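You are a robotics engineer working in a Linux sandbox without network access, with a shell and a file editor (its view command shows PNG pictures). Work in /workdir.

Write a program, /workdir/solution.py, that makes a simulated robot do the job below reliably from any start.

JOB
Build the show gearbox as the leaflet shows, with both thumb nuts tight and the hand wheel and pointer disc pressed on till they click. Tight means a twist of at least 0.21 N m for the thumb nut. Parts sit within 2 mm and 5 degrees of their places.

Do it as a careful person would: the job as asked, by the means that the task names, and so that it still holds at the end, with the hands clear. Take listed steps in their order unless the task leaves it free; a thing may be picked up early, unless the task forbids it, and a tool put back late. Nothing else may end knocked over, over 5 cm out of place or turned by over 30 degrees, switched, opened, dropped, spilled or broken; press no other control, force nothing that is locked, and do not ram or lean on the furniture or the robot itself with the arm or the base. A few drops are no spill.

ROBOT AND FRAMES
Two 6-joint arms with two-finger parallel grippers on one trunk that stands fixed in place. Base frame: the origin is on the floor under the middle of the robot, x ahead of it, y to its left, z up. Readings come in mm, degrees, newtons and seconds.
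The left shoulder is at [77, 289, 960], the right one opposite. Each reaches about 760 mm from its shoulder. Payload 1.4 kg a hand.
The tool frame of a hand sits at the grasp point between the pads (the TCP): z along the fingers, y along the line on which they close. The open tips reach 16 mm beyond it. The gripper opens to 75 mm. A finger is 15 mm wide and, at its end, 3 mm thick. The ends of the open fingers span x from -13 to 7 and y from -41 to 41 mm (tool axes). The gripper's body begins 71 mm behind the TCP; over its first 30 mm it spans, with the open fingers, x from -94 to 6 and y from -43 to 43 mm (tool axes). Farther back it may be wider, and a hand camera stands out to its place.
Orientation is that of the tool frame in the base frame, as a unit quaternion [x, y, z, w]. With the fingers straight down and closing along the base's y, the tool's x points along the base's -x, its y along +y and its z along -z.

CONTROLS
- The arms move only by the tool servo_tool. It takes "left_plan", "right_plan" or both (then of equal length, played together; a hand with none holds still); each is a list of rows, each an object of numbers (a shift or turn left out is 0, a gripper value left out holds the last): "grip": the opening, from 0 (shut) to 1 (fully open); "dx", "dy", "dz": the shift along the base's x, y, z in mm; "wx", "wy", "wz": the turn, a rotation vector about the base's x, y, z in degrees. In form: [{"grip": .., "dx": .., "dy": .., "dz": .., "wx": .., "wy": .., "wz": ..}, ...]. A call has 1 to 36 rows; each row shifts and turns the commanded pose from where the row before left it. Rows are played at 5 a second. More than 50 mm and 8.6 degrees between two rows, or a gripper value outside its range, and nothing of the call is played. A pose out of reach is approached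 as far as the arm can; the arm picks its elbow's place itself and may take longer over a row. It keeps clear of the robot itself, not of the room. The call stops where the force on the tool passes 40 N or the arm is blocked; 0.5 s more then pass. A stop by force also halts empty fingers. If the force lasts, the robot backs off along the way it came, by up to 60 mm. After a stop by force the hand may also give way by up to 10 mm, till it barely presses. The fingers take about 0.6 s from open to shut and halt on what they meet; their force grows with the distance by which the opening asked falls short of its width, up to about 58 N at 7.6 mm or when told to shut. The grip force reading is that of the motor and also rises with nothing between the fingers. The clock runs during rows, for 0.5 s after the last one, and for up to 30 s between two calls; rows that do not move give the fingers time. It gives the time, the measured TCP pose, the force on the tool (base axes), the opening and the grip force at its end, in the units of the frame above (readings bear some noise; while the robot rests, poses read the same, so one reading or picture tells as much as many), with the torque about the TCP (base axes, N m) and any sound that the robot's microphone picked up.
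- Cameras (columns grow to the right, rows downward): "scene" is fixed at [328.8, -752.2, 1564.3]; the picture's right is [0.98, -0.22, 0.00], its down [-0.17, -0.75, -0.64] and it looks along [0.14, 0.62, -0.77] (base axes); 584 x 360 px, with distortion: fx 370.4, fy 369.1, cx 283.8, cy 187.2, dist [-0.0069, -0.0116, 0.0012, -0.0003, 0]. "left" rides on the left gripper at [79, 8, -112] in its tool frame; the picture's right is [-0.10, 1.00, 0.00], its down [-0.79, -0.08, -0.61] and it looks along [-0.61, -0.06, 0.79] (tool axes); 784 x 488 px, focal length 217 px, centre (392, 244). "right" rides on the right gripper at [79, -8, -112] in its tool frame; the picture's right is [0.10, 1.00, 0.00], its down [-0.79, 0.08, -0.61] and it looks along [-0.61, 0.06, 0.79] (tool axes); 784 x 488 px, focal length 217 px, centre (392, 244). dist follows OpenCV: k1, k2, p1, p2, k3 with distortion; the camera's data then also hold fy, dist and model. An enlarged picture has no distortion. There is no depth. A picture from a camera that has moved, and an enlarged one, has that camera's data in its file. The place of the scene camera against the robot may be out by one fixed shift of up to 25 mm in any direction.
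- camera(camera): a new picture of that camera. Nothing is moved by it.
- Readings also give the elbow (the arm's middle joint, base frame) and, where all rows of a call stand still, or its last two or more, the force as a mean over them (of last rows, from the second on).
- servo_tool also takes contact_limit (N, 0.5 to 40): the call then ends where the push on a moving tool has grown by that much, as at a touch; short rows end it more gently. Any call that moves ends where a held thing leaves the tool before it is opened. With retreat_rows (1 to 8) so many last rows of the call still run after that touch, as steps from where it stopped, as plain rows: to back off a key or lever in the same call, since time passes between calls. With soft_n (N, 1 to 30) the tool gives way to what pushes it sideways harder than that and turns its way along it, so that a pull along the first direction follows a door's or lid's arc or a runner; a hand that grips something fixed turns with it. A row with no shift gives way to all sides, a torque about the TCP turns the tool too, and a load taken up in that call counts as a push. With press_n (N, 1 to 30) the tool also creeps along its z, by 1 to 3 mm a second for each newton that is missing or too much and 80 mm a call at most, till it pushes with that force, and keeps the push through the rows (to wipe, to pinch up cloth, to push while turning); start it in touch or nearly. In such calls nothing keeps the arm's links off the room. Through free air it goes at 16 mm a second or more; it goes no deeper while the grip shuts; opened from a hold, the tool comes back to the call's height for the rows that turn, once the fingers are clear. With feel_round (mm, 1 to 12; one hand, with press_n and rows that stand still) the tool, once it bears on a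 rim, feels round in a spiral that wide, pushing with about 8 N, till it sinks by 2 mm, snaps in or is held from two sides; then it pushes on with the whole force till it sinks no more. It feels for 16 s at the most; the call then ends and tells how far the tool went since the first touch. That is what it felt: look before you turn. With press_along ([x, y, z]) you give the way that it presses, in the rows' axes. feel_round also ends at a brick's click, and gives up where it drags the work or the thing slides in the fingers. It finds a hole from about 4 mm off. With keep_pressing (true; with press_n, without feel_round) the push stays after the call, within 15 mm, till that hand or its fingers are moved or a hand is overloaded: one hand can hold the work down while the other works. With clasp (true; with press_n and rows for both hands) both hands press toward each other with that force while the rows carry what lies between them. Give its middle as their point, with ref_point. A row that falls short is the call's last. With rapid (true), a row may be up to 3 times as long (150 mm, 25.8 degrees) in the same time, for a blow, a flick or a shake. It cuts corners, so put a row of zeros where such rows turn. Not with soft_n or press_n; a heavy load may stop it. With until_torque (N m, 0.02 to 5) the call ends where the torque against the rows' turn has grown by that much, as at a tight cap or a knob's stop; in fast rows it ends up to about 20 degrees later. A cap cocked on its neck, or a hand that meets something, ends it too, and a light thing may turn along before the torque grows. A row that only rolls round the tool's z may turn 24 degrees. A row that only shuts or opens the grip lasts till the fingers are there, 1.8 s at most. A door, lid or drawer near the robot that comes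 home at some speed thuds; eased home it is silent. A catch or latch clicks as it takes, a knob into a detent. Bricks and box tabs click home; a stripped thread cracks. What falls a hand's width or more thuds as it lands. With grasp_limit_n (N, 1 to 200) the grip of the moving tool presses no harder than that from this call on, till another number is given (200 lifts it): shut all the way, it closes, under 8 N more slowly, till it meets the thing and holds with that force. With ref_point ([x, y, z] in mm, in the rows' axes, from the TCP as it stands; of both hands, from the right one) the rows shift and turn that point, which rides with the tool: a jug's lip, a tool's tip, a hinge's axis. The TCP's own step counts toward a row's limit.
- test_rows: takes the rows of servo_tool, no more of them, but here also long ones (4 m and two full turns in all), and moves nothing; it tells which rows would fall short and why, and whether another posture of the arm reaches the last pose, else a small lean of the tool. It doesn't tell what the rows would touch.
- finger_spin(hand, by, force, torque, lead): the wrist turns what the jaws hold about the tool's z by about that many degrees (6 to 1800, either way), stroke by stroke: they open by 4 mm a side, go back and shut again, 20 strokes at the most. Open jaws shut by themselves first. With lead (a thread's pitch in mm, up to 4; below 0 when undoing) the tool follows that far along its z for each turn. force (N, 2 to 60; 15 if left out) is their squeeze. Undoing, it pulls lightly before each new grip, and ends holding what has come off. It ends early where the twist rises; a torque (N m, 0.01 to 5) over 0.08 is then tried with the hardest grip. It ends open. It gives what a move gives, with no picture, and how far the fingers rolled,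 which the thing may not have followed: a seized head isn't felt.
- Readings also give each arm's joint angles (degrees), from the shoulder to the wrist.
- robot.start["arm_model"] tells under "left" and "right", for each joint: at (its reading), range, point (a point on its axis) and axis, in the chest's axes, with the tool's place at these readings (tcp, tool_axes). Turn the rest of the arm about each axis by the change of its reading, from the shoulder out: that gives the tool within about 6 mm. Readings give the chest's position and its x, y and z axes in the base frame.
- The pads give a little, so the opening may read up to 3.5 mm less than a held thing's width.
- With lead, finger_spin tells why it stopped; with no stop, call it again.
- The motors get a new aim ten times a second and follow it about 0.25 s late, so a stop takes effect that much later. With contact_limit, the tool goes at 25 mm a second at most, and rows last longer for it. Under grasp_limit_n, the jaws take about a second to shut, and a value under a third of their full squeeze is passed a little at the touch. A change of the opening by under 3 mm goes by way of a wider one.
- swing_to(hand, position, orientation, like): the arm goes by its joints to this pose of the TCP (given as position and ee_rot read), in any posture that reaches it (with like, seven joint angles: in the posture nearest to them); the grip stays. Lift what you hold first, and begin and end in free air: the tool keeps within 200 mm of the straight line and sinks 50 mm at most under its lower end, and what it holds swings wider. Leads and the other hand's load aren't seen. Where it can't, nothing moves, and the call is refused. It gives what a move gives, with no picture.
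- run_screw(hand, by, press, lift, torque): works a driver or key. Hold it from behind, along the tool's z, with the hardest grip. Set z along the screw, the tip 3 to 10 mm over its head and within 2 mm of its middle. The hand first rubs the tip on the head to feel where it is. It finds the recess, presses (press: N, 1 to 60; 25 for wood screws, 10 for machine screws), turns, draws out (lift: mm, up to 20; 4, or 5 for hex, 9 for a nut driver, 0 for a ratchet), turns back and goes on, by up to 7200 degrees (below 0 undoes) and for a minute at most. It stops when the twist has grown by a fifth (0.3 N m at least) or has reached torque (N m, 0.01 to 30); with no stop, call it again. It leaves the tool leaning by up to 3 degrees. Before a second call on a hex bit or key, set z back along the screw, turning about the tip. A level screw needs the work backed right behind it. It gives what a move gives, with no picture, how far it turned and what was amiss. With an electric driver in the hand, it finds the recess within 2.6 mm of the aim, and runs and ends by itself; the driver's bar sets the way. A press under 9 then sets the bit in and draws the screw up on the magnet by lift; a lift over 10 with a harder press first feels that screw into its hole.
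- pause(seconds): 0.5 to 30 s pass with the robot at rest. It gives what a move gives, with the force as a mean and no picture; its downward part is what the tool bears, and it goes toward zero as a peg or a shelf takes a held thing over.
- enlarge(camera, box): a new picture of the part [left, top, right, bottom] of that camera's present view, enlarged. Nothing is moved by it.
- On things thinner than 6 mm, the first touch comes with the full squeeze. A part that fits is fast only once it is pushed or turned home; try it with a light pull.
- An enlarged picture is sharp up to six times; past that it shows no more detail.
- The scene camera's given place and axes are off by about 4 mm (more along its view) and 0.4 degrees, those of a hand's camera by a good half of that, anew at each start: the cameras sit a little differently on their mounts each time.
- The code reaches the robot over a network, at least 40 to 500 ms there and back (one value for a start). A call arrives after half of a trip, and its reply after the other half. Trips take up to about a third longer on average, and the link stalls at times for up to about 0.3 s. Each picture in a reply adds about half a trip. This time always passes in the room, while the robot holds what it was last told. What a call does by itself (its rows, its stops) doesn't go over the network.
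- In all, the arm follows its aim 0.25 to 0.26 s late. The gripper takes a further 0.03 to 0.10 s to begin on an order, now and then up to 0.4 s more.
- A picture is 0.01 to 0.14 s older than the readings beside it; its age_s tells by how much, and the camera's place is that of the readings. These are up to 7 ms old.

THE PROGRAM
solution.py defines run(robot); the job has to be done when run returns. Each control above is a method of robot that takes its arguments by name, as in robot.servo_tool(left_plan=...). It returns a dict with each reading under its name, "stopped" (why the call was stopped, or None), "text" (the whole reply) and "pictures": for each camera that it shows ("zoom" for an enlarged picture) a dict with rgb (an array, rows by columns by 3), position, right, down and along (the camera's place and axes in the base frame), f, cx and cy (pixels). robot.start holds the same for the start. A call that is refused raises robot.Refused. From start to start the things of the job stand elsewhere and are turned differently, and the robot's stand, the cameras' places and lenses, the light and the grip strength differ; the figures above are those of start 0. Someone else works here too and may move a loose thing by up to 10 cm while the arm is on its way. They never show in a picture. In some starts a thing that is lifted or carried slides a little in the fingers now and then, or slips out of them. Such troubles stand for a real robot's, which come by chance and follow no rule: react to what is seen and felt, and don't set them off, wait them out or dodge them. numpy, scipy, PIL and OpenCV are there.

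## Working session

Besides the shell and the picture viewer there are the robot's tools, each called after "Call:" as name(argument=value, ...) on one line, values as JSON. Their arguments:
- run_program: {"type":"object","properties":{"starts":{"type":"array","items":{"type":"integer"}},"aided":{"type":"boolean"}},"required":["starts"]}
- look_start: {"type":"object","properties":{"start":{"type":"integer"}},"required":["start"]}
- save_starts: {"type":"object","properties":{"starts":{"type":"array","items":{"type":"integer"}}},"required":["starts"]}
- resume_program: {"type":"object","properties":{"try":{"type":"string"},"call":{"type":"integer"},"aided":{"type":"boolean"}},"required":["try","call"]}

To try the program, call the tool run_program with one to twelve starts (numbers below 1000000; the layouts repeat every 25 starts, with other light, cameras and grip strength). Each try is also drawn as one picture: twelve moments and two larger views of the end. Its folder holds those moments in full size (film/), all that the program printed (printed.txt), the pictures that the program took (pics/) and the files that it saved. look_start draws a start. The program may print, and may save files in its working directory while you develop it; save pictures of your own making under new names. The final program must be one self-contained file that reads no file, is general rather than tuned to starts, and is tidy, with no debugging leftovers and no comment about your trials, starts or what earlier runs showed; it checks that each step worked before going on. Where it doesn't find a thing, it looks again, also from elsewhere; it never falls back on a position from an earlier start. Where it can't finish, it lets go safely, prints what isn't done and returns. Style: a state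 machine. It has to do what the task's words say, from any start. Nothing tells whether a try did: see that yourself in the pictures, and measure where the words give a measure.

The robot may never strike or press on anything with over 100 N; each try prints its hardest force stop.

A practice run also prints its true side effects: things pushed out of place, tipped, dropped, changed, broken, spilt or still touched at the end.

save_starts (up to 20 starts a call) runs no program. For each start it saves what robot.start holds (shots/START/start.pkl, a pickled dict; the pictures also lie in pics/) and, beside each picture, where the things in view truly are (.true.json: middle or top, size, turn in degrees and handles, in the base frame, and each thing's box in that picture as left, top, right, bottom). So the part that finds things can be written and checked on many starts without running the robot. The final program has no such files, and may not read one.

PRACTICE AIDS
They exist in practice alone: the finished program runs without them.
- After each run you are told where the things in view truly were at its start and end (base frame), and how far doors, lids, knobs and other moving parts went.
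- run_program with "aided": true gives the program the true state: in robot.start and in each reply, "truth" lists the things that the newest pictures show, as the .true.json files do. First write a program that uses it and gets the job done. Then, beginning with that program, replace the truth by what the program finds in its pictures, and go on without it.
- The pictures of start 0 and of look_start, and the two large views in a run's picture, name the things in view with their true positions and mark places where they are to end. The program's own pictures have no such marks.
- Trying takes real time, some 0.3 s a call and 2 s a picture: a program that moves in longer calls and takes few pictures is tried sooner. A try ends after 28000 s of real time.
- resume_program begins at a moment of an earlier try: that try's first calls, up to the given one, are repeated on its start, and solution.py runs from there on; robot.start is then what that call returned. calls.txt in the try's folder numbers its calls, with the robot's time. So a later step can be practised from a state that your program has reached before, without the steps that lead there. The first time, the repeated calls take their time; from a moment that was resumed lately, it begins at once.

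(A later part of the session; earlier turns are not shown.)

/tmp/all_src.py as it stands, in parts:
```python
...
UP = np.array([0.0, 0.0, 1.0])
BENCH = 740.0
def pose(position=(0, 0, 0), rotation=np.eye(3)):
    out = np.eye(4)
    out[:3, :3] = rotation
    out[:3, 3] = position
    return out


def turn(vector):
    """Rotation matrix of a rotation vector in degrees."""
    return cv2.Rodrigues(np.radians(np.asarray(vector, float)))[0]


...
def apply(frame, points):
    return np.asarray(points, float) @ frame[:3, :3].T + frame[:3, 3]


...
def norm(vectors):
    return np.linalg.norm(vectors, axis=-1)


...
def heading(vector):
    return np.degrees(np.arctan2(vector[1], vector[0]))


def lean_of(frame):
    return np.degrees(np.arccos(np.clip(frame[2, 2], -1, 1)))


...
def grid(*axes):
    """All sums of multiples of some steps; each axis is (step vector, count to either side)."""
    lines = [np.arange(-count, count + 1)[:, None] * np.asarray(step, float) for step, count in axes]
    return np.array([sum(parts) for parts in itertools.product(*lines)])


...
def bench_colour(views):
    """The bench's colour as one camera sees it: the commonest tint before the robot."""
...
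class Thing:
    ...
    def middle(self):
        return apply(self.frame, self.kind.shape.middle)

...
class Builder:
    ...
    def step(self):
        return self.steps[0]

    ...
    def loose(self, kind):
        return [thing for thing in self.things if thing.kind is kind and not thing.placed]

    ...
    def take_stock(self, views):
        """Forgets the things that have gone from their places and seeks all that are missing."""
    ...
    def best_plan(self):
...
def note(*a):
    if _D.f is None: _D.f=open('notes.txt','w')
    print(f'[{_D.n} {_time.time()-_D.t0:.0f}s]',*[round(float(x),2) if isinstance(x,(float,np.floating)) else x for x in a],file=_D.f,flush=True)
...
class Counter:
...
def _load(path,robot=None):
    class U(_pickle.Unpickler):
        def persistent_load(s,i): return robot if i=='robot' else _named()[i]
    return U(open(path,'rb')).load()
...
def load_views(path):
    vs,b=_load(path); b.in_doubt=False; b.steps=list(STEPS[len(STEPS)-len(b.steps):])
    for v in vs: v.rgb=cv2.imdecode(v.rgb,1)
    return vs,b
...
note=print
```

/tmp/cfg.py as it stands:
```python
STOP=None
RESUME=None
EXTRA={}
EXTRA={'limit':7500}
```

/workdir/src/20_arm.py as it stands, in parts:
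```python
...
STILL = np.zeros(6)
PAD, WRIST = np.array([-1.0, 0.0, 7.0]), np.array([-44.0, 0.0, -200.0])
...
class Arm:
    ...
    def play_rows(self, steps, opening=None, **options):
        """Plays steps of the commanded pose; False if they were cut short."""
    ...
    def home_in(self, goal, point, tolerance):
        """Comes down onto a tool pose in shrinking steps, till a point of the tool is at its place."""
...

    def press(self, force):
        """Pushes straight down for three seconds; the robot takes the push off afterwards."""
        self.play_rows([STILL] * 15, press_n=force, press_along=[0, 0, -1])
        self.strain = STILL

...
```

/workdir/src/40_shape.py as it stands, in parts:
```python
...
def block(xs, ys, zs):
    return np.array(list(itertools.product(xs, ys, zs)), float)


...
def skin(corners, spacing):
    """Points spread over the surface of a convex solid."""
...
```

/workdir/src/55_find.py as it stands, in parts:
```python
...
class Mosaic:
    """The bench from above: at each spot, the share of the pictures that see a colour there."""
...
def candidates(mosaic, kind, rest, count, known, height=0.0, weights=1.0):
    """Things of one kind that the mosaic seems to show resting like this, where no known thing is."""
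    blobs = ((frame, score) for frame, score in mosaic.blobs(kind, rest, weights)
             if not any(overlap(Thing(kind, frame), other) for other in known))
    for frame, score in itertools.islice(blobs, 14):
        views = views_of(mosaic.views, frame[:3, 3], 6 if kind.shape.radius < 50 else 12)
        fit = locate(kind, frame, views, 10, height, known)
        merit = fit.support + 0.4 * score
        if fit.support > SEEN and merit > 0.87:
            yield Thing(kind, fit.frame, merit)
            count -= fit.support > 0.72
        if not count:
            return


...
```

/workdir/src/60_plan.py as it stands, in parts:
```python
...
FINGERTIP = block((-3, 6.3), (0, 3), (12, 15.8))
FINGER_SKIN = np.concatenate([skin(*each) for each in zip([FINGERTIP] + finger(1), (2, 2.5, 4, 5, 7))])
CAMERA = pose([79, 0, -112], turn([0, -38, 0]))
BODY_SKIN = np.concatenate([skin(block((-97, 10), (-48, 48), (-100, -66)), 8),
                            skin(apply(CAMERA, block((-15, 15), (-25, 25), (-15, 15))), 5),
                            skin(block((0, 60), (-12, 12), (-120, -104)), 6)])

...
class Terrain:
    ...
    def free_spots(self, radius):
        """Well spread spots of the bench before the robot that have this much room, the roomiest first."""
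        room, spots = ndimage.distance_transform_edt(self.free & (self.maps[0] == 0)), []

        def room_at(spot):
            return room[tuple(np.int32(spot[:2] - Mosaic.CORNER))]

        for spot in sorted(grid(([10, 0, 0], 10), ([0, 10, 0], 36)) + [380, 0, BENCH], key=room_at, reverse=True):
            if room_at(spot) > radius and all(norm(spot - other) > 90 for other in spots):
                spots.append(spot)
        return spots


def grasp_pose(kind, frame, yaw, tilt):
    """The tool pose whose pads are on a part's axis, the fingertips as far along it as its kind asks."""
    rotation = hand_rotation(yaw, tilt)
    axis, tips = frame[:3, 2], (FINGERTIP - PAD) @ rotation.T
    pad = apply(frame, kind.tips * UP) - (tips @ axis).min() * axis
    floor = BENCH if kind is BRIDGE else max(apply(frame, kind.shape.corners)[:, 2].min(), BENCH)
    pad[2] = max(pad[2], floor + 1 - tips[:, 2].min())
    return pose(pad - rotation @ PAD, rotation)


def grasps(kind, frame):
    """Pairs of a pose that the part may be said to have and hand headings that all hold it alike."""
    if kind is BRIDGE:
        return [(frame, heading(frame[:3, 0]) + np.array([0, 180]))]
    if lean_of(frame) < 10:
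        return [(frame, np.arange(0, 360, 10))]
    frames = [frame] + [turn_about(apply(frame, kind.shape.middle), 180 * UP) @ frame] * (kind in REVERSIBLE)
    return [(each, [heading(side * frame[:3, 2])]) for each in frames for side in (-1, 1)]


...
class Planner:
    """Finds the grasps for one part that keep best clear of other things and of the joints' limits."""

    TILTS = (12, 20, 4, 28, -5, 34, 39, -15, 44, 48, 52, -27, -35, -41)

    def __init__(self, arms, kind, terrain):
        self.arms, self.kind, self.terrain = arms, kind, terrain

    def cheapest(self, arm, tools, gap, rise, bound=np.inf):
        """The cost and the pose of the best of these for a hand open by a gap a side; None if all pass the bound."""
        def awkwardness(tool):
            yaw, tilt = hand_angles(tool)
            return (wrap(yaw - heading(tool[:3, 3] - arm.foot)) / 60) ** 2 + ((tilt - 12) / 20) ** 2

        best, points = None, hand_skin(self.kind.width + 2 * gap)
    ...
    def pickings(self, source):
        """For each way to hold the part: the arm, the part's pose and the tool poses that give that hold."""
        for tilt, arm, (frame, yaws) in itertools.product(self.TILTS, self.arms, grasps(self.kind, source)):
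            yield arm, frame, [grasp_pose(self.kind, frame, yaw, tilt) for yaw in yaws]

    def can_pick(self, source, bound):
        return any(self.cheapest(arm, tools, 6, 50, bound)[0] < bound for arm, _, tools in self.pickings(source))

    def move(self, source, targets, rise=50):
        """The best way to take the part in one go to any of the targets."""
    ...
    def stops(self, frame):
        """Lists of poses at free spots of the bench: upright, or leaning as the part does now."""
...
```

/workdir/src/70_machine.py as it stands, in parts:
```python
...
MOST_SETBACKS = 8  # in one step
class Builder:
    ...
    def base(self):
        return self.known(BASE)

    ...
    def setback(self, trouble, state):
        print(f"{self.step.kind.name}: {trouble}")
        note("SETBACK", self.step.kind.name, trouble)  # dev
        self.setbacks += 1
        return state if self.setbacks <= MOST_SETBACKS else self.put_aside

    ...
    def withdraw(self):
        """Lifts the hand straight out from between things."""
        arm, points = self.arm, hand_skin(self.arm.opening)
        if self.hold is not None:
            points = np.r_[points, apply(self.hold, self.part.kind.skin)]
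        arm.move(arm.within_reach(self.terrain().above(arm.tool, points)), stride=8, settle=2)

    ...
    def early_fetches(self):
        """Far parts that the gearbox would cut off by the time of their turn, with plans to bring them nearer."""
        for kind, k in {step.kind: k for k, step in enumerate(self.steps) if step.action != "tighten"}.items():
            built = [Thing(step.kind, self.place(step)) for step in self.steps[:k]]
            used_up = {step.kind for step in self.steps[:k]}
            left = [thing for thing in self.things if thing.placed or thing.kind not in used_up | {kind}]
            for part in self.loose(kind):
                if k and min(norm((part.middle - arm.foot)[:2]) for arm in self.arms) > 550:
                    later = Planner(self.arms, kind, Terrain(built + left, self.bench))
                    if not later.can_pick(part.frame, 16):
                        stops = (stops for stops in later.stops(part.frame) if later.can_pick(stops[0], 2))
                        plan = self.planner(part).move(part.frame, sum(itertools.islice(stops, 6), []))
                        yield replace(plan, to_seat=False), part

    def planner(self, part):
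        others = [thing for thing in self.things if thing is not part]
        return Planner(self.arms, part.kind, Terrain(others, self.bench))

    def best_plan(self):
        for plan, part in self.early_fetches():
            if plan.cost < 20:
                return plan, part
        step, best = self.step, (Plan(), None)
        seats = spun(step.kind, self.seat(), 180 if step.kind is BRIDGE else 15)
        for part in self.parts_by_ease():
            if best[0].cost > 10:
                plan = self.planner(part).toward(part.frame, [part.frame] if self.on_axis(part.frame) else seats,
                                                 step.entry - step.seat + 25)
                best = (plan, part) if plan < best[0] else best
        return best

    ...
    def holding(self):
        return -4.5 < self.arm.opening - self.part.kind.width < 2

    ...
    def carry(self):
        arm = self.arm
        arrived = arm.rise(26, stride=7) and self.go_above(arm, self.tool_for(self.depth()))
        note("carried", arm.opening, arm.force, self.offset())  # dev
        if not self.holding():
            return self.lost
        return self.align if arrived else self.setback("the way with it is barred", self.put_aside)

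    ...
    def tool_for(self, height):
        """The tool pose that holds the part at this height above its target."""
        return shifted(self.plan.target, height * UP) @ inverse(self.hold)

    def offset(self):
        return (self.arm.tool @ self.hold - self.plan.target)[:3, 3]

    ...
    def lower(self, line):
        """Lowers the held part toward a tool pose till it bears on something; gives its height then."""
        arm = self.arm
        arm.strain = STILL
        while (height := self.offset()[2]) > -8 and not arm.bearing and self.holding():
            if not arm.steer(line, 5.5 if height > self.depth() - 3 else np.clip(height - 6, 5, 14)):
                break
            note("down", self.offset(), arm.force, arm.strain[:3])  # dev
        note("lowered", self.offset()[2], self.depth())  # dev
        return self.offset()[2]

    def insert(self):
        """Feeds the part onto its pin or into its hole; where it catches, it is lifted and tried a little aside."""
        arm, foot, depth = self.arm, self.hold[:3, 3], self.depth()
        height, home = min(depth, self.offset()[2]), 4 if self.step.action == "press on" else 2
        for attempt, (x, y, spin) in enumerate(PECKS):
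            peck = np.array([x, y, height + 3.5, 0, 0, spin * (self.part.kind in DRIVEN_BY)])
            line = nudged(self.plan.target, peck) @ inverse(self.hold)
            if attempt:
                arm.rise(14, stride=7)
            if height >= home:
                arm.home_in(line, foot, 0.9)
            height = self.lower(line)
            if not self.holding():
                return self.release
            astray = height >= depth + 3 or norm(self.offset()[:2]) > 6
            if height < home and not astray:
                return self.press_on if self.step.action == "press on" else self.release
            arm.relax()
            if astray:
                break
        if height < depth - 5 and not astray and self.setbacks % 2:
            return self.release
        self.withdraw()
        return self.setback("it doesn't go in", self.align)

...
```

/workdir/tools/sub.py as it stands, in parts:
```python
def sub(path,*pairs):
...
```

```bash
cd /workdir && cat tools/ins.py; python3 tools/ins.py 023 | cut -c1-220 | tail -30; python3 tools/ins.py 021 | cut -c1-220 | tail; grep -h " plan " runs/02[13]*/notes.txt | python3 -c "
import sys,re,collections
c=collections.Counter()
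for l in sys.stdin:
    m=re.findall(r'\[([^\]]*)\]',l)
    try: c[(round(float(m[2].split()[1])), 'RELAY' in l)]+=1
    except Exception as e: print(l)
print(sorted(c.items()))"
```

```text
import sys,re,glob,collections
C=collections.defaultdict(list)
for f in sorted(sum((glob.glob(f'/workdir/runs/{r}*/notes.txt') for r in sys.argv[1:]),[])):
    run=f.split('/')[-2][9:]; cur=None; ang=''
    for l in open(f):
        m=re.match(r'\[(\d+) \d+s\] +(.*)',l)
        if not m: continue
        n,t=m.groups()
        if t.startswith('plan'): kind=t[5:t.index('[')].strip()
        if t.startswith('-- insert'): cur=[]; n0=n; ang=''
        elif t.startswith('INJECT miss'): ang=f'@{float(t.split()[-1]):.0f}'
        elif cur is not None and t.startswith('lowered'): cur.append(f'{float(t.split()[1]):.0f}')
        elif cur is not None and t.startswith('rocked'): cur.append('r('+','.join(f'{float(x):.0f}' for x in re.findall(r'-?\d+\.?\d*',t)[:3])+')')
        elif cur is not None and t.startswith('--'):
            C[kind].append(len(cur))
            if len(cur)>1: print(run,n0,kind,ang,*cur,t[3:])
            cur=None
print({k:f'{sum(x>1 for x in v)}/{len(v)}' for k,v in C.items()})
18 72 shaft  11 -1 release
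18 187 short spacer  28 -0 release
19 127 shaft  8 -1 release
20 349 output gear  21 -0 release
20 469 bush  5 5 5 12 5 align
203 530 bush  4 -1 release
203 568 bush  4 -2 release
21 175 short spacer  47 -1 release
216 488 bush  14 5 -0 release
24 460 bush  4 5 -1 release
{'shaft': '2/40', 'short spacer': '2/19', 'long spacer': '0/9', 'input pinion': '0/9', 'blue double gear': '0/9', 'yellow double gear': '0/9', 'output gear': '1/9', 'pillar': '0/17', 'bridge plate': '0/8', 'bush': '5/16'
16 243 input pinion  47 -0 release
16 396 short spacer  33 34 34 -1 release
17 515 bush  25 -0 release
4 105 shaft  8 -1 release
4 172 shaft  8 -1 release
4 564 bush  4 4 -1 release
4 607 bush  25 -1 release
6 182 short spacer  47 -0 release
7 490 bush  5 5 5 3 5 -0 release
{'shaft': '4/40', 'short spacer': '2/20', 'long spacer': '1/10', 'input pinion': '1/10', 'blue double gear': '0/10', 'yellow double gear': '0/10', 'output gear': '0/9', 'pillar': '0/18', 'bridge plate': '0/9', 'bush': '8
[((-41, True), 1), ((-35, True), 2), ((-15, False), 1), ((-5, False), 3), ((-5, True), 3), ((4, False), 6), ((12, False), 116), ((20, False), 128), ((28, False), 67), ((34, False), 35), ((34, True), 8), ((39, False), 11), ((44, False), 3), ((44, True), 1), ((48, False), 3), ((52, True), 3)]
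```

```bash
cd /workdir && cat tools/devrun.py tools/mk.sh tools/inject.py; cat /tmp/patch.py; cat src/50_fit.py
```

```text
# ---- dev harness
import copy, pickle as _pickle, time as _time, os as _os, sys as _sys, types as _types, re as _re
np.set_printoptions(precision=2,suppress=True,linewidth=300)
_D=_types.SimpleNamespace(f=None,n=0,t0=_time.time(),k=0,stop=None,time=0)
def note(*a):
    if _D.f is None: _D.f=open('notes.txt','w')
    print(f'[{_D.n} {_time.time()-_D.t0:.0f}s]',*[round(float(x),2) if isinstance(x,(float,np.floating)) else x for x in a],file=_D.f,flush=True)
_STD=_re.compile(r"(time|(left|right)_(position|ee_rot|contact_force|mean force|torque|opening|grasp_force|joint angles|elbow)|chest \w+|(left|right) joints allow.*|stops so far|taken|[\d.]+ times; it.*|truth):?( |$)")
def sound(r): return ' | '.join(l for l in r['text'].splitlines() if not _STD.match(l)).replace("the force on the tool changed by as much as was asked; the commanded pose now lies on the row's line, as far along as the tool got",'contact')[:600]
class Counter:
    def __init__(s,robot): s.robot=robot; s.start=robot.start; s.Refused=robot.Refused
    def __getattr__(s,name):
        def f(**k):
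            _D.n+=1; r=getattr(s.robot,name)(**k)
            if name not in('camera','enlarge') and (r.get('stopped') or sound(r)): note('  !',name,'STOP' if r.get('stopped') else '',sound(r))
            if 'truth' in r: _D.truth=r['truth']
            return r
        return f
def _named(): return {**{k.name:k for k in globals().values() if isinstance(k,Kind)},**{n:c for n,c in globals().items() if isinstance(c,type) and c.__module__==Builder.__module__}}
class _P(_pickle.Pickler):
    def persistent_id(s,o):
        if isinstance(o,Kind): return o.name
        if isinstance(o,Counter): return 'robot'
        if isinstance(o,type) and o.__module__==Builder.__module__: return o.__name__
def _load(path,robot=None):
    class U(_pickle.Unpickler):
        def persistent_load(s,i): return robot if i=='robot' else _named()[i]
    return U(open(path,'rb')).load()
def _dump(o,path): _P(open(path,'wb')).dump(o)
class _Stop(BaseException): pass
def checkpoint(b):
    k=len(STEPS)-len(b.steps); note('=== step',k)
    if not _os.path.exists(f'ck{k}.pkl'): _dump((_D.n,b),f'ck{k}.pkl')
    if _D.stop is not None and k>=_D.stop: raise _Stop
    if EXTRA.get('skip') and b.steps and b.steps[0].action=='tighten': b.steps=b.steps[1:]
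def sketch(name,views,items,hiding):
    ims=[]
    for v in views:
        I=v.rgb.copy()
        for n,(shape,frame) in enumerate(items):
            hid=[h for h in hiding(v) if h[0] is not BASE.shape or shape is not BASE.shape]
            for p in Contour(v,shape,frame,hid,most=400).drawn(frame)[0]: cv2.circle(I,tuple(int(round(a*16)) for a in p),10,[(255,0,255),(0,255,0)][n>0],-1,cv2.LINE_AA,4)
        ims.append(I[::-1,::-1,::-1])
    cv2.imwrite(f'sk{_D.n:04d}_{name}.jpg',np.hstack(ims),[1,88])
    if name=='hover': keep_views(views,_D.b,f'sk{_D.n:04d}_{name}')
def keep_views(views,b,name=None):
    vs=[copy.copy(v) for v in views]
    for v in vs: v.cache={}; v.rgb=cv2.imencode('.png',v.rgb)[1]
    _dump((vs,b),(name or f'sv{_D.n:04d}')+'.pkl')
def load_views(path):
    vs,b=_load(path); b.in_doubt=False; b.steps=list(STEPS[len(STEPS)-len(b.steps):])
    for v in vs: v.rgb=cv2.imdecode(v.rgb,1)
    return vs,b
def run(robot):
    robot=Counter(robot); _D.stop=STOP; _D.keep=False
    if RESUME:
        _D.n,b=_load(RESUME,robot); b.steps=list(STEPS[len(STEPS)-len(b.steps):]); state=b.choose
        fresh=Builder(_types.SimpleNamespace(start=_pickle.load(open('/workdir/shots/0/start.pkl','rb'))))
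        for o,f in zip([b]+b.arms,[fresh]+fresh.arms):
            for k,v in f.__dict__.items(): o.__dict__.setdefault(k,v)
    else:
        b=Builder(robot); state=b.survey
    _D.b=b
    for a in b.arms: a.lens.rgb=None
    try:
        while state:
            note('--',state.__name__)
            try: state=state()
            except (robot.Refused,ValueError) as e: note('FAULT',__import__('traceback').format_exc()); state=b.fault(e)
            if _time.time()-_D.t0>EXTRA.get('limit',9000): note('TIME UP'); break
    except _Stop: pass
    except Exception:
        import traceback; note('CRASH',traceback.format_exc()); print('CRASH')
    print('steps done',len(STEPS)-len(b.steps),'real',round(_time.time()-_D.t0),'cpu',round(_time.process_time()),'MB',__import__('resource').getrusage(0).ru_maxrss//1024)
#!/bin/bash
# usage: mk.sh STOP [run step]  : dev build; prints the call number to resume from
cd /workdir; R=None; [ -n "$2" ] && R="'/workdir/runs/$2/ck$3.pkl'" && grep -m1 "=== step $3\$" runs/$2/notes.txt
printf "STOP=${1:-None}\nRESUME=$R\nEXTRA={}\n" > /tmp/cfg.py; [ -f /tmp/patch.py ] && cat /tmp/patch.py >> /tmp/cfg.py
tools/build.sh tools/devrun.py /tmp/cfg.py
# dev only: deliberate errors, to exercise the recoveries
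_rng=None; _drops=None
def _seed(b):
    global _rng,_drops
    if _rng is None:
        _rng=np.random.default_rng(int(abs(b.base.frame[0,3]*1000))); _drops=set(EXTRA.get('dropat') or _rng.choice(EXTRA.get('among',[0,1,2,3,4,5,6,7,8,9,10,11,12,13,14,15,16,18,20,21]),EXTRA.get('drops',0),replace=False)); note('INJECT drops at',sorted(map(int,_drops)))
_carry=Builder.carry
def carry(b):
    _seed(b); k=len(STEPS)-len(b.steps)
    if k in _drops:
        _drops.discard(k); arm=b.arm; arm.rise(26,stride=7); mv=arm.move
        def move(*route,**o):
            del arm.move; n=max(1,int(_rng.uniform(0,0.7)*len(route))); note('INJECT drop',b.part.kind.name,n,len(route),(route[n-1]@b.hold)[:3,3])
            mv(*route[:n],stride=33); mv(*route[n:n+2],stride=33,opening=b.part.kind.width+4); return mv(*route[n+1:],stride=33,opening=0)
        arm.move=move
        b.go_above(arm,b.tool_for(b.depth()))
        return b.lost if not b.holding() else b.align
    return _carry(b)
Builder.carry=carry
_insert=Builder.insert
def insert(b):
    _seed(b)
    if EXTRA.get('miss') and not b.setbacks:
        a=_rng.uniform(0,360); e=turn(a*UP)@[EXTRA['miss'],0,0]; note('INJECT miss',e,wrap(a-hand_angles(b.arm.tool)[0])); b.plan.target=shifted(b.plan.target,e)
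    return _insert(b)
Builder.insert=insert
MOST_SETBACKS=4
EXTRA={'limit':7500}
# ---------------------------------------------------------------- fitting shapes to pictures


class Contour:
    """The edges of a shape that one view should show, other bodies being in the way."""

    def __init__(self, view, shape, frame, others=(), most=500):
        self.view, self.shape = view, shape
        index = shape.contour(apply(inverse(frame), view.eye))
        index = index[view.shows(*view.project(apply(frame, shape.points[index])), margin=3)]
        length = np.cumsum(shape.lengths[index])
        index = index[np.diff(length // max(0.6, length.max(initial=0) / most), prepend=-1) > 0]
        for other, place in others:
            own = inverse(place)
            index = index[~other.hides(apply(own @ frame, shape.points[index]), apply(own, view.eye), 0.8)]
        self.index, self.points, self.tangents = index, shape.points[index], shape.tangents[index]
        depth = view.project(apply(frame, self.points))[1]
        self.scale = view.focal / np.median(depth) if len(index) else 1.0

    def drawn(self, frame):
        """Pixels of the edge points and the edges' normals there."""
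        pixels = self.view.project(apply(frame, self.points))[0]
        along = unit(self.view.project(apply(frame, self.points + 0.1 * self.tangents))[0] - pixels)
        return pixels, along[:, ::-1] * [1, -1]

    def scores(self, frame, shifts, blur):
        """How well the picture's edges agree with the contour, for each shift of the shape."""
        points, wanted = apply(frame, self.points), np.float32(doubled(self.drawn(frame)[1])).ravel()
        field = edge_field(self.view, max(0.7, round(2 * blur * self.scale) / 2))
        seen = np.concatenate([sample(field, self.view.project(points + some[:, None])[0])
                               for some in np.array_split(shifts, len(shifts) // 100 + 1)])
        return (seen.reshape(len(shifts), -1) @ wanted - 128 * wanted.sum()) / (127 * len(points))

    def offsets(self, frame, reach):
        """Pixels along each normal to the likeliest edge within reach, and that edge's weight."""
        pixels, normals = self.drawn(frame)
        span = max(reach * self.scale, 1.5)
        steps = np.arange(-np.ceil(span) - 1.5, np.ceil(span) + 1.6, 0.5)
        line = pixels[:, None] + steps[:, None] * normals[:, None]
        along = (normals[:, ::-1] * [1, -1])[:, None] * np.clip(0.3 * self.scale, 0.4, 2.0)
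        colours = sum(sample(smoothed(self.view), line + side * along) for side in (-1, 0, 1)) / 3
        strength = norm(colours[:, 2:] - colours[:, :-2])
        before, here, after = strength[:, :-2], strength[:, 1:-1], strength[:, 2:]
        merit = ((here > before) & (here >= after)) * here * np.exp(-(steps[2:-2] / span) ** 2)
        best = np.arange(len(pixels)), merit.argmax(1)
        peak = 0.25 * (after[best] - before[best]) / np.maximum(2 * here[best] - before[best] - after[best], 1e-3)
        weight = (merit[best] > 0) * here[best] ** 3 / (here[best] ** 3 + 5.0 ** 3)
        return steps[2:-2][best[1]] + np.clip(peak, -0.5, 0.5), weight

    def slopes(self, frame, pivot):
        """Pixels along each normal per mm and degree that the shape moves about the pivot."""
        pixels, normals = self.drawn(frame)
        points = apply(frame, self.points)
        moves = [np.eye(3)[k] for k in range(3)] + [np.radians(np.cross(axis, points - pivot)) for axis in np.eye(3)]
        return np.stack([((self.view.project(points + 0.1 * move)[0] - pixels) * normals).sum(1) * 10
                         for move in moves], 1)

    def equations(self, frame, reach):
        """Robust normal equations for the step that takes the shape onto the picture's edges."""
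        slopes, (offsets, strength) = self.slopes(frame, frame[:3, 3]), self.offsets(frame, reach)
        noise = np.hypot(0.45, 0.1 * self.scale)
        weight = strength / (1 + (offsets / max(0.6 * reach * self.scale, 1.5 * noise)) ** 2) ** 2 / (3 * noise) ** 2
        return (slopes.T * weight) @ slopes, slopes.T @ (weight * offsets)


def doubled(normals):
    return np.stack([normals[..., 0] ** 2 - normals[..., 1] ** 2, 2 * normals[..., 0] * normals[..., 1]], -1)


@functools.lru_cache(8)
def smoothed(view):
    return cv2.GaussianBlur(view.rgb.astype(np.float32), (0, 0), 0.7)


def edge_field(view, blur):
    """Per pixel, the edge normal with its angle doubled, as bytes about 128: long on an edge, else short."""
    if blur not in view.cache:
        soft = cv2.GaussianBlur(view.rgb.astype(np.float32), (0, 0), blur)
        across, down = (cv2.Sobel(soft, -1, 1 - k, k, scale=1 / 8) for k in (0, 1))
        xx, yy, xy = (np.einsum("ijc,ijc->ij", a, b) for a, b in ((across, across), (down, down), (across, down)))
        field = np.dstack([xx - yy, 2 * xy]) / (xx + yy + np.float32(12 / np.hypot(blur, 1)) ** 2)[..., None]
        view.cache[blur] = np.uint8(128.5 + 127 * field)
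    return view.cache[blur]


@dataclass
class Fit:
    frame: np.ndarray
    support: float = 0.0   # the share of the shape's edges that the pictures bear out
    evidence: float = 0.0  # the same, counting for more where more edges show


def grid(*axes):
    """All sums of multiples of some steps; each axis is (step vector, count to either side)."""
    lines = [np.arange(-count, count + 1)[:, None] * np.asarray(step, float) for step, count in axes]
    return np.array([sum(parts) for parts in itertools.product(*lines)])


def box_grid(step, across, height):
    return grid(*zip(step * np.eye(3), np.int32(np.ceil(np.array([across, across, height]) / step))))


def search(shape, frames, views, shifts, others=lambda view: (), blur=0.4):
    """The best of some poses, each tried at all the shifts."""
    best = Fit(frames[0])
    for frame in frames:
        contours = [Contour(view, shape, frame, others(view), most=250) for view in views]
        weights = [len(contour.index) * min(contour.scale, 2.0) for contour in contours]
        if sum(weights) > 10:
            scores = sum(weight * contour.scores(frame, shifts, blur)
                         for contour, weight in zip(contours, weights) if weight) / sum(weights)
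            evidence = scores.max() * np.sqrt(sum(weights))
            if evidence > best.evidence:
                best = Fit(shifted(frame, shifts[scores.argmax()]), scores.max(), evidence)
    return best


def view_doubt(view, shape, frame):
    """Covariance of a shift that one view alone may ask for; it tells distance only by the shape's size."""
    ray = apply(frame, shape.middle) - view.eye
    return np.eye(3) * (0.001 * norm(ray)) ** 2 + np.outer(ray, ray) * (0.25 / shape.ball[1]) ** 2


def refine(shape, frame, views, doubt, others=lambda view: (), expected=None, pivot=(0, 0, 0),
           reaches=(1.2, 0.7, 0.4), discord=1.0):
    """Robust least-squares fit of a shape's edges to the views.

    doubt is the covariance, about the expected pose, of the pivot's place and of the turn round it;
    discord scales how far the views may disagree.
    """
    centred, slips = pose(pivot), np.zeros((len(views), 3))
    expected = (frame if expected is None else expected) @ centred
    prior = np.linalg.inv(block_diag(doubt, *(discord ** 2 * view_doubt(view, shape, frame) for view in views)))
    for reach in reaches:
        rows = []
        for view, slip, own in zip(views, slips, np.eye(len(views))):
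            place = shifted(frame, slip)
            contour = Contour(view, shape, place, others(view))
            if len(contour.index) > 8:
                slopes = contour.slopes(place, apply(place, pivot))
                rows.append((np.c_[slopes, np.kron(own, slopes[:, :3])], *contour.offsets(place, reach),
                             np.full(len(slopes), contour.scale)))
        if not rows:
            return Fit(frame)
        slopes, offsets, strength, scale = map(np.concatenate, zip(*rows))
        noise, step = np.hypot(0.45, 0.1 * scale), np.zeros(len(prior))
        pull = prior @ np.r_[difference(expected, frame @ centred), -slips.ravel()]
        for tolerance in (reach * scale, 0.5 * reach * scale, 0.25 * reach * scale, 0, 0):
            agreement = 1 / (1 + ((offsets - slopes @ step) / (1.5 * np.maximum(tolerance, noise))) ** 2) ** 2
            weighted = slopes.T * (strength * agreement / (2 * noise) ** 2)
            step = np.linalg.solve(prior + weighted @ slopes, pull + weighted @ offsets)
        frame, slips = nudged(frame @ centred, step[:6]) @ inverse(centred), slips + step[6:].reshape(-1, 3)
    weights = np.minimum(scale, 2.0)
    support = np.average(strength * (np.abs(offsets - slopes @ step) < 2 * noise), weights=weights)
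    return Fit(frame, support, support * np.sqrt(weights.sum()))


def spread(across, height, lean, spin):
    return np.diag(np.array([across, across, height, lean, lean, spin], float) ** 2)
```

```bash
cd /workdir && cat tools/sub.py && python3 - <<'EOF'
exec(open('/workdir/tools/sub.py').read())
sub('src/20_arm.py',('''    def press(self, force):''','''    def wiggle(self):
        """Leads the command round a widening spiral and back, so that a part that has caught on a rim slips in."""
        path = [np.r_[turn(45 * k * UP)[:, 0] * min(k / 2, 6, 2 * (22 - k)), 0, 0, 0] for k in range(23)]
        self.play_rows(np.diff(path, axis=0))

    def press(self, force):'''))
sub('src/70_machine.py',('''        arm = self.arm
        arm.strain = STILL
        while (height''','''        arm = self.arm
        while (height'''),
('''            height = self.lower(line)
            if not self.holding():
                return self.release
''','''            arm.strain = STILL
            height = self.lower(line)
            if home <= height < depth - 5 and self.holding():
                arm.wiggle()
                note("wiggled", self.offset(), arm.force, arm.strain[:3])  # dev
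                height = self.lower(line)
            if not self.holding():
                return self.release
'''),
('''        arm = self.arm
        arm.home_in(self.tool_for(5), PAD, 3.0)
        self.lower(arm.tool)
        if not self.holding():
            return self.lost
''','''        """Lowers the part onto the bench, and lets go once something bears it."""
        arm = self.arm
        arm.home_in(self.tool_for(5), PAD, 3.0)
        arm.strain = STILL
        height = self.lower(arm.tool)
        if not self.holding():
            return self.lost
        if height < -7 and self.setbacks < 2 * MOST_SETBACKS:
            self.bench.free &= norm(Mosaic.SPOTS - self.plan.target[:2, 3]) > 50
            self.withdraw()
            return self.setback("nothing bears it there", self.put_aside)
'''),
('''if not later.can_pick(part.frame, 16):''','''if not later.can_pick(part.frame, 9):'''),
('''            if plan.cost < 20:''','''            if plan.cost < 40:'''))
sub('src/55_find.py',('''merit > 0.87:''','''merit > (0.87 if kind.colour == "grey" else 0.8):'''))
sub('src/60_plan.py',('''CAMERA = pose([79, 0, -112], turn([0, -38, 0]))
BODY_SKIN = np.concatenate([skin(block((-97, 10), (-48, 48), (-100, -66)), 8),
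                            skin(apply(CAMERA, block((-15, 15), (-25, 25), (-15, 15))), 5),
''','''CAMERA = apply(pose([79, 0, -112], turn([0, -38, 0])), block((-14, 14), (-25, 25), (-14, 14)))
BODY_SKIN = np.concatenate([skin(block((-97, 10), (-48, 48), (-100, -66)), 8), skin(CAMERA, 5),
'''),
('''the fingertips as far along it as its kind asks."""''','''as far down as its kind asks and the bench allows."""'''),
('''floor + 1 - tips[:, 2].min())''','''floor + 1 - tips[:, 2].min(), BENCH + 0.5 - ((CAMERA - PAD) @ rotation[2]).min())'''),
('''44, 48, 52, -27, -35, -41)''','''44, 48, 52, -27, -35, -41, 55, 58, 61)'''),
(''' + ((tilt - 12) / 20) ** 2
''',''' + ((tilt - 12) / 20) ** 2 + 4 * (tilt > 50)
'''))
EOF
grep -n "def skin" -A14 src/40_shape.py; grep -n "class Shape" -A40 src/40_shape.py | head -60
```

```text
def sub(path,*pairs):
    path='/workdir/'+path; s=open(path).read()
    for a,b in pairs:
        if isinstance(a,tuple):
            i=s.index(a[0]); j=s.index(a[1],i) if a[1] else len(s); s=s[:i]+b+s[j:]
        else:
            assert a in s,a; s=s.replace(a,b)
    open(path,'w').write(s)
110:def skin(corners, spacing):
111-    """Points spread over the surface of a convex solid."""
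112-    hull, points = ConvexHull(corners), []
113-    for a, b, c in hull.points[hull.simplices]:
114-        count = int(max(norm(b - a), norm(c - a), norm(c - b)) / spacing * 1.5) + 1
115-        points += [a + (i * (b - a) + j * (c - a)) / count for i in range(count + 1) for j in range(count + 1 - i)]
116-    points = np.r_[hull.points, points]
117-    return points[np.unique(np.round(points / spacing), axis=0, return_index=True)[1]]
4:class Shape:
5-    """A union of convex solids, each given by its corners.
6-
7-    Its upward faces may bear marks (loops of points) and bores (x, radius, z, bevel).
8-    """
9-
10-    def __init__(self, solids, bores=(), marks=(), spacing=1.0):
11-        hulls = [ConvexHull(corners) for corners in solids]
12-        self.planes = [np.unique(hull.equations.round(4), axis=0) for hull in hulls]
13-        self.solids, self.corners = solids, np.concatenate(solids)
14-        self.ball, *self.balls = [(corners.mean(0), norm(corners - corners.mean(0)).max())
15-                                  for corners in (self.corners, *solids)]
16-        self.height, self.radius = self.corners[:, 2].max(), norm(self.corners[:, :2]).max()
17-        self.middle = UP * self.height / 2
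18-        edges = [edge + (k,) for k, hull in enumerate(hulls) for edge in self.edges_of(hull)]
19-        edges += [edge + (-1,) for bore in bores for edge in self.rims_of(*bore)]
20-        edges += [(a, b, UP, UP, True, -1) for loop in marks for a, b in zip(loop, np.roll(loop, 1, 0))]
21-        starts, ends, first, second, sharp, owner = map(np.array, zip(*edges))
22-        counts = np.maximum(np.round(norm(ends - starts) / spacing), 1).astype(int)
23-        edge = np.repeat(np.arange(len(edges)), counts)
24-        along = np.concatenate([(np.arange(count) + 0.5) / count for count in counts])
25-        points = starts[edge] + along[:, None] * (ends - starts)[edge]
26-        bare = np.ones(len(points), bool)
27-        for k, planes in enumerate(self.planes):
28-            bare &= np.isin(owner[edge], (k, -1)) | ((points @ planes[:, :3].T + planes[:, 3]).max(1) > 0.02)
29-        edge, self.points = edge[bare], points[bare]
30-        self.tangents, self.lengths = unit(ends - starts)[edge], (norm(ends - starts) / counts)[edge]
31-        self.faces, self.sharp, self.sunk = np.stack([first[edge], second[edge]]), sharp[edge], owner[edge] < 0
32-
33-    @staticmethod
34-    def edges_of(hull):
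35-        normals = hull.equations[:, :3]
36-        for face, (corners, neighbours) in enumerate(zip(hull.simplices, hull.neighbors)):
37-            for k, other in enumerate(neighbours):
38-                bend = normals[face] @ normals[other]
39-                if face < other and bend < 0.9999:
40-                    yield *hull.points[corners[[k - 1, k - 2]]], normals[face], normals[other], bend < 0.3
41-
42-    @staticmethod
43-    def rims_of(x, radius, z, bevel):
44-        inner, outer = ring(radius, z - bevel, x, count=32), ring(radius + bevel, z, x, count=32)
```

```bash
cd /workdir && python3 - <<'EOF'
exec(open('/workdir/tools/sub.py').read())
sub('src/60_plan.py',('55, 58, 61)','55, 58, 60.5)'),
('''        for tilt, arm, (frame, yaws) in itertools.product(self.TILTS, self.arms, grasps(self.kind, source)):
            yield arm, frame, [grasp_pose(self.kind, frame, yaw, tilt) for yaw in yaws]
''','''        top = apply(source, self.kind.shape.corners)[:, 2].max()
        for tilt, arm in itertools.product(self.TILTS, self.arms):
            for frame, yaws in grasps(self.kind, source, heading(source[:3, 3] - arm.foot)):
                tools = [grasp_pose(self.kind, frame, yaw, tilt) for yaw in yaws]
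                if apply(tools[0], FINGERTIP)[:, 2].min() < top - 4:
                    yield arm, frame, tools
'''),
('def grasps(kind, frame):','def grasps(kind, frame, ahead):'),
('return [(frame, np.arange(0, 360, 10))]','return [(frame, ahead + np.arange(0, 360, 10))]'))
EOF
export OMP_NUM_THREADS=1; LIM=0 python3 tools/plan_ck.py 023_start23 | head -20
```

```text
##### 023_start23 [ 548.86 -203.7   776.16] -91.25951399833232
plan long spacer [745.82  77.72 752.71] left [-17.98  60.5 ] [-47.66  60.55] 24.792405904369453 ('RELAY', array([450., -60., 740.]), np.float64(0.0))
plan input pinion [ 753.14 -197.72  772.66] right [ 8.37 55.  ] [53.63 54.84] 19.787302473302 ('RELAY', array([400., 130., 740.]), np.float64(8.537736462515939e-07))
plan blue double gear [ 723.11 -555.04  752.22] right [-31.04  58.  ] [59.5  57.79] 21.62708481051561 ('RELAY', array([390., 290., 740.]), np.float64(8.537736462515939e-07))
plan thumb nut [ 702.37 -139.32  746.92] right [14.02 44.  ] [44.28 43.53] 7.445232791932026 ('RELAY', array([400.,  50., 740.]), np.float64(0.0))
plan shaft [551.15  -6.56 774.  ] right [30.84 28.  ] [24.56 27.8 ] 3.425026704783345 
   t 6.930270433425903
plan shaft [528.2  26.2 774. ] right [34.85 28.  ] [13.57 27.8 ] 3.362850826741977 
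plan shaft [482.3   91.72 774.  ] right [42.83 28.  ] [ 6.56 27.81] 3.4234261532459573 
plan shaft [505.25  58.96 774.  ] right [38.86 28.  ] [ 2.58 27.8 ] 3.3542985209488814 
plan short spacer [ 361.56 -162.53  746.68] right [24.48 12.  ] [ 8.03 12.43] 3.436960690695444 
plan long spacer [450.  -60.  752.5] right [31.59 12.  ] [ 0.33 12.21] 3.589067998804155 
plan input pinion [400. 130. 772.] right [51.65 20.  ] [20.39 20.09] 4.454749393288756 
plan blue double gear [390. 290. 752.] left [-1.77 12.  ] [-31.77  12.  ] 11.081364076231683 ('RELAY', array([400., 130., 740.]), np.float64(8.537736462515939e-07))
   t 12.03071928024292
plan blue double gear [400. 130. 752.] right [51.65 28.  ] [61.82 27.84] 4.498533593992907 
plan yellow double gear [438.31 219.47 752.19] right [53.92 39.  ] [ 2.94 38.87] 6.6794697619813785 
plan short spacer [547.04 183.56 746.16] left [-13.47  12.  ] [-43.23  12.33] 10.74021153297138 ('RELAY', array([360.,  20., 740.]), np.float64(0.0))
   t 20.771538019180298
plan short spacer [360.    20.   746.25] right [46.83 20.  ] [15.57 20.21] 3.663777481473808 
```

```bash
cd /workdir && python3 - <<'EOF'
exec(open('/workdir/tools/sub.py').read())
sub('src/70_machine.py',('''                        stops = (stops for stops in later.stops(part.frame) if later.can_pick(stops[0], 2))
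                        plan = self.planner(part).move(part.frame, sum(itertools.islice(stops, 6), []))
                        yield replace(plan, to_seat=False), part
''','''                        stops = [stops for stops in later.stops(part.frame) if later.can_pick(stops[0], 3)]
                        stops.sort(key=lambda stops: norm(stops[0][:3, 3] - self.base.middle))
                        plan = self.planner(part).move(part.frame, sum(stops[:5], []))
                        yield replace(plan, to_seat=False), part
'''))
sub('src/60_plan.py',('grid(([10, 0, 0], 10), ([0, 10, 0], 36)) + [380, 0, BENCH]','grid(([10, 0, 0], 12), ([0, 10, 0], 44)) + [400, 0, BENCH]'))
EOF
export OMP_NUM_THREADS=1; (LIM=5 python3 tools/plan_ck.py 023_start23 > /tmp/p1.txt &  LIM=5 python3 tools/plan_ck.py 023_start21 023_start205 > /tmp/p2.txt; wait); cat /tmp/p1.txt /tmp/p2.txt
```

```text
##### 023_start23 [ 548.86 -203.7   776.16] -91.25951399833232
plan long spacer [745.82  77.72 752.71] left [-17.98  60.5 ] [-47.66  60.55] 24.792405904369453 ('RELAY', array([450., -60., 740.]), np.float64(0.0))
plan input pinion [ 753.14 -197.72  772.66] right [ 8.37 55.  ] [53.63 54.84] 19.787302473302 ('RELAY', array([400., 130., 740.]), np.float64(8.537736462515939e-07))
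plan blue double gear [ 723.11 -555.04  752.22] right [-31.04  58.  ] [-30.5   57.79] 21.76267736263482 ('RELAY', array([ 410., -410.,  740.]), np.float64(8.537736462515939e-07))
plan thumb nut [ 702.37 -139.32  746.92] right [14.02 44.  ] [14.28 43.53] 7.802727946482978 ('RELAY', array([ 390., -270.,  740.]), np.float64(0.0))
   t 6.570587158203125
plan yellow double gear [438.31 219.47 752.19] right [53.92 39.  ] [ 4.37 38.87] 6.675389034693522 
plan short spacer [547.04 183.56 746.16] left [-13.47  12.  ] [-28.23  12.33] 10.852816436323693 ('RELAY', array([390.,  70., 740.]), np.float64(0.0))
   t 22.008293867111206
plan bridge plate [ 456.36 -242.49  755.16] right [-268.78   12.  ] [88.74 12.11] 6.590644889847225 
total 86
##### 023_start21 [ 400.04 -235.61  776.5 ] -89.74236458777067
plan bridge plate [ 240.78 -281.16  755.43] left [-88.33  44.  ] [-89.74  43.91] 9.079486796534754 
plan hand wheel [ 661.48 -530.5   760.94] right [-20.98  39.  ] [60.85 37.84] 6.9863929328957415 
total 24
##### 023_start205 [ 408.52 -189.01  776.51] -89.59443846952807
plan long spacer [517.22 186.4  752.49] left [-13.96  48.  ] [-29.54  48.27] 10.632473722133735 
plan bridge plate [ 276.09 -211.13  755.24] right [87.38 12.  ] [-269.59   12.05] 5.022072251272078 
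total 27
```

```bash
cd /workdir && export OMP_NUM_THREADS=1; (LIM=9 timeout 570 python3 tools/plan_ck.py 019_start{0,1,3,8,9,10} 021_start{4,6,7,11,12} > /tmp/p1.txt &  LIM=9 timeout 570 python3 tools/plan_ck.py 022_start102 021_start{13,14,15,16,17} 023_start{18,19,20,22,24} > /tmp/p2.txt; wait); cat /tmp/p1.txt /tmp/p2.txt | grep -v "^   t " | sed 's/np.float64([^)]*)//; s/array//; s/\(\.[0-9][0-9]\)[0-9]*/\1/g'
```

```text
##### 019_start0 [ 447.32 -143.55  776.49] -90.47
plan short spacer [695.57 109.42 746.36] left [-16.69  44.  ] [-17.31  44.08] 10.42 
total 72
##### 019_start1 [ 454.38 -194.09  776.29] -90.57
total 16
##### 019_start3 [450.41 -45.17 776.41] -90.53
total 62
##### 019_start8 [455.46 -43.83 776.53] -90.40
total 85
##### 019_start9 [ 446.86 -191.92  776.43] -90.11
plan yellow double gear [657.75  13.02 752.2 ] left [-25.65  44.  ] [-66.82  43.05] 9.27 
total 39
##### 019_start10 [445.2  -92.16 776.43] -90.32
total 51
##### 021_start4 [ 443.34 -139.65  776.42] -89.64
total 46
##### 021_start6 [506.95 -99.23 776.38] -90.67
plan thumb nut [666.47 -34.96 747.14] right [53.6 48. ] [ 8.33 47.82] 12.12 
total 54
##### 021_start7 [449.43 -41.44 776.38] -90.35
total 18
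##### 021_start11 [457.56 -87.67 776.45] -89.67
total 52
##### 021_start12 [498.3  -93.71 776.46] -90.30
plan thumb nut [682.97  56.72 747.32] left [-21.33  48.  ] [-36.77  47.25] 9.21 
total 49
##### 022_start102 [465.97 -97.77 776.47] -90.50
total 65
##### 021_start13 [393.35 -35.37 776.56] -89.33
plan short spacer [237.81 377.16 746.98] left [-96.56  -5.  ] [-96.43  -5.44] 10.61 
total 14
##### 021_start14 [ 467.08 -137.9   776.47] -89.64
total 78
##### 021_start15 [465.12 -93.94 776.39] -90.33
total 54
##### 021_start16 [452.95 -33.13 776.46] -89.12
total 38
##### 021_start17 [456.35 -86.19 776.43] -89.30
total 54
##### 023_start18 [450.3    3.24 776.5 ] -90.69
total 71
##### 023_start19 [ 463.57 -143.05  776.42] -90.56
total 52
##### 023_start20 [ 450.86 -147.41  776.49] -90.70
total 67
##### 023_start22 [446.55 -93.43 776.42] -90.12
total 52
##### 023_start24 [ 391.82 -243.25  776.47] -90.17
total 21
```

```bash
cd /workdir && export OMP_NUM_THREADS=1; cat > tools/restock.py <<'EOF'
"""restock.py RUN/svNNNN ... : redo take_stock for the step's kind and plan"""
exec(open('/workdir/tools/dev.py').read())
C=[]
def note(*a):
    if a[0]=='  candidate': C.append(f'{a[2].round()} {a[3]:.0f} {a[4]:.2f};')
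for arg in sys.argv[1:]:
    run,sv=arg.split('/'); C.clear(); vs,b=load_views(f'runs/{run}/{sv}.pkl')
    for a in b.arms: a.bench_colour=bench_colour([v for v in vs if v.arm is a])
    if not hasattr(b,'bench'): b.bench=_load(f'cache/b{run}.pkl').bench
    old=b.loose(b.step.kind)
    b.things=[t for t in b.things if t not in old]; t0=time.time(); b.take_stock(vs)
    print(arg,b.step.kind.name,'old',*[t.middle.round() for t in old],'new',*[f'{t.middle.round()} {lean_of(t.frame):.0f}' for t in b.loose(b.step.kind)],'|',*C[:3],f'{time.time()-t0:.0f}s',end=' ')
    if b.loose(b.step.kind): p,_=b.best_plan(); print('cost',round(p.cost,1),p.to_seat,end='')
    print(flush=True)
EOF
for r in runs/02[23]*; do echo -n "$(basename $r): "; ls $r | grep '^sv' | tail -n +2 | tr '\n' ' '; echo; done; grep -h "INJECT drop [a-z]" runs/022*/notes.txt | cut -c1-60 | tr '\n' ';'
```

```text
022_start100: sv0234.pkl sv0357.pkl sv0407.pkl sv0457.pkl sv0507.pkl 
022_start101: sv0428.pkl sv0524.pkl sv0705.pkl 
022_start102: sv0277.pkl sv0375.pkl sv0837.pkl sv0913.pkl 
022_start103: sv0235.pkl sv0316.pkl sv0366.pkl sv0416.pkl sv0466.pkl 
022_start105: sv0231.pkl sv0281.pkl sv0331.pkl sv0381.pkl 
022_start108: sv0414.pkl sv0535.pkl sv0631.pkl sv0681.pkl sv0731.pkl sv0781.pkl 
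022_start109: sv0352.pkl sv0450.pkl sv0500.pkl sv0550.pkl sv0600.pkl 
022_start110: sv0660.pkl sv0749.pkl sv0846.pkl 
022_start113: sv0377.pkl sv0742.pkl sv0865.pkl 
022_start116: sv0314.pkl sv0442.pkl sv0492.pkl sv0542.pkl sv0592.pkl 
023_start18: 
023_start19: sv0376.pkl 
023_start20: sv0590.pkl sv0644.pkl sv0698.pkl sv0752.pkl sv0806.pkl sv0860.pkl sv0914.pkl sv0968.pkl 
023_start203: sv0259.pkl 
023_start205: sv0281.pkl sv0340.pkl sv0511.pkl sv0561.pkl 
023_start21: sv0464.pkl sv0518.pkl sv0572.pkl sv0626.pkl sv0684.pkl sv0738.pkl sv0792.pkl 
023_start216: 
023_start22: 
023_start23: sv0273.pkl sv0323.pkl sv0373.pkl sv0423.pkl sv0473.pkl sv0523.pkl sv0573.pkl sv0623.pkl 
023_start24: 
[177 669s] INJECT drop short spacer 6 10 [ 495.45 -117.37  8;[300 915s] INJECT drop input pinion 6 10 [499.7  -23.21 826.;[371 1191s] INJECT drop output gear 1 13 [ 514.38 -568.86  8;[467 1517s] INJECT drop pillar 1 5 [369.67 -81.85 816.07];[648 2083s] INJECT drop bush 2 7 [ 523.19 -155.56  816.08];[220 688s] INJECT drop short spacer 1 7 [ 604.62 -114.85  81;[317 883s] INJECT drop long spacer 2 6 [ 525.08 -133.2   816;[780 2265s] INJECT drop thumb nut 1 8 [382.6  -60.44 816.01];[177 723s] INJECT drop shaft 6 14 [505.45 111.71 816.01];[173 551s] INJECT drop shaft 3 14 [498.19  23.1  816.  ];[357 1161s] INJECT drop output gear 3 12 [ 332.99 -305.63  8;[478 1542s] INJECT drop pillar 4 8 [ 525.7  -148.56  816.17];[574 1792s] INJECT drop bridge plate 1 7 [348.74  45.42 822.;[295 855s] INJECT drop input pinion 5 9 [ 515.79 -128.28  81;[393 1070s] INJECT drop blue double gear 4 10 [ 512.4  -262.;[603 1788s] INJECT drop thumb nut 7 12 [ 523.37 -261.41  816;[692 1976s] INJECT drop hand wheel 2 14 [ 501.74 -341.8   81;[788 2206s] INJECT drop pointer disc 6 15 [ 360.99 -353.05  ;[320 922s] INJECT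 drop yellow double gear 2 6 [483.46 -48.32;[685 2348s] INJECT drop thumb nut 2 7 [ 488.33 -147.62  816.;[808 2722s] INJECT drop pointer disc 4 13 [ 392.11 -327.12  ;[384 1047s] INJECT drop short spacer 8 17 [546.42 184.33 816;
```

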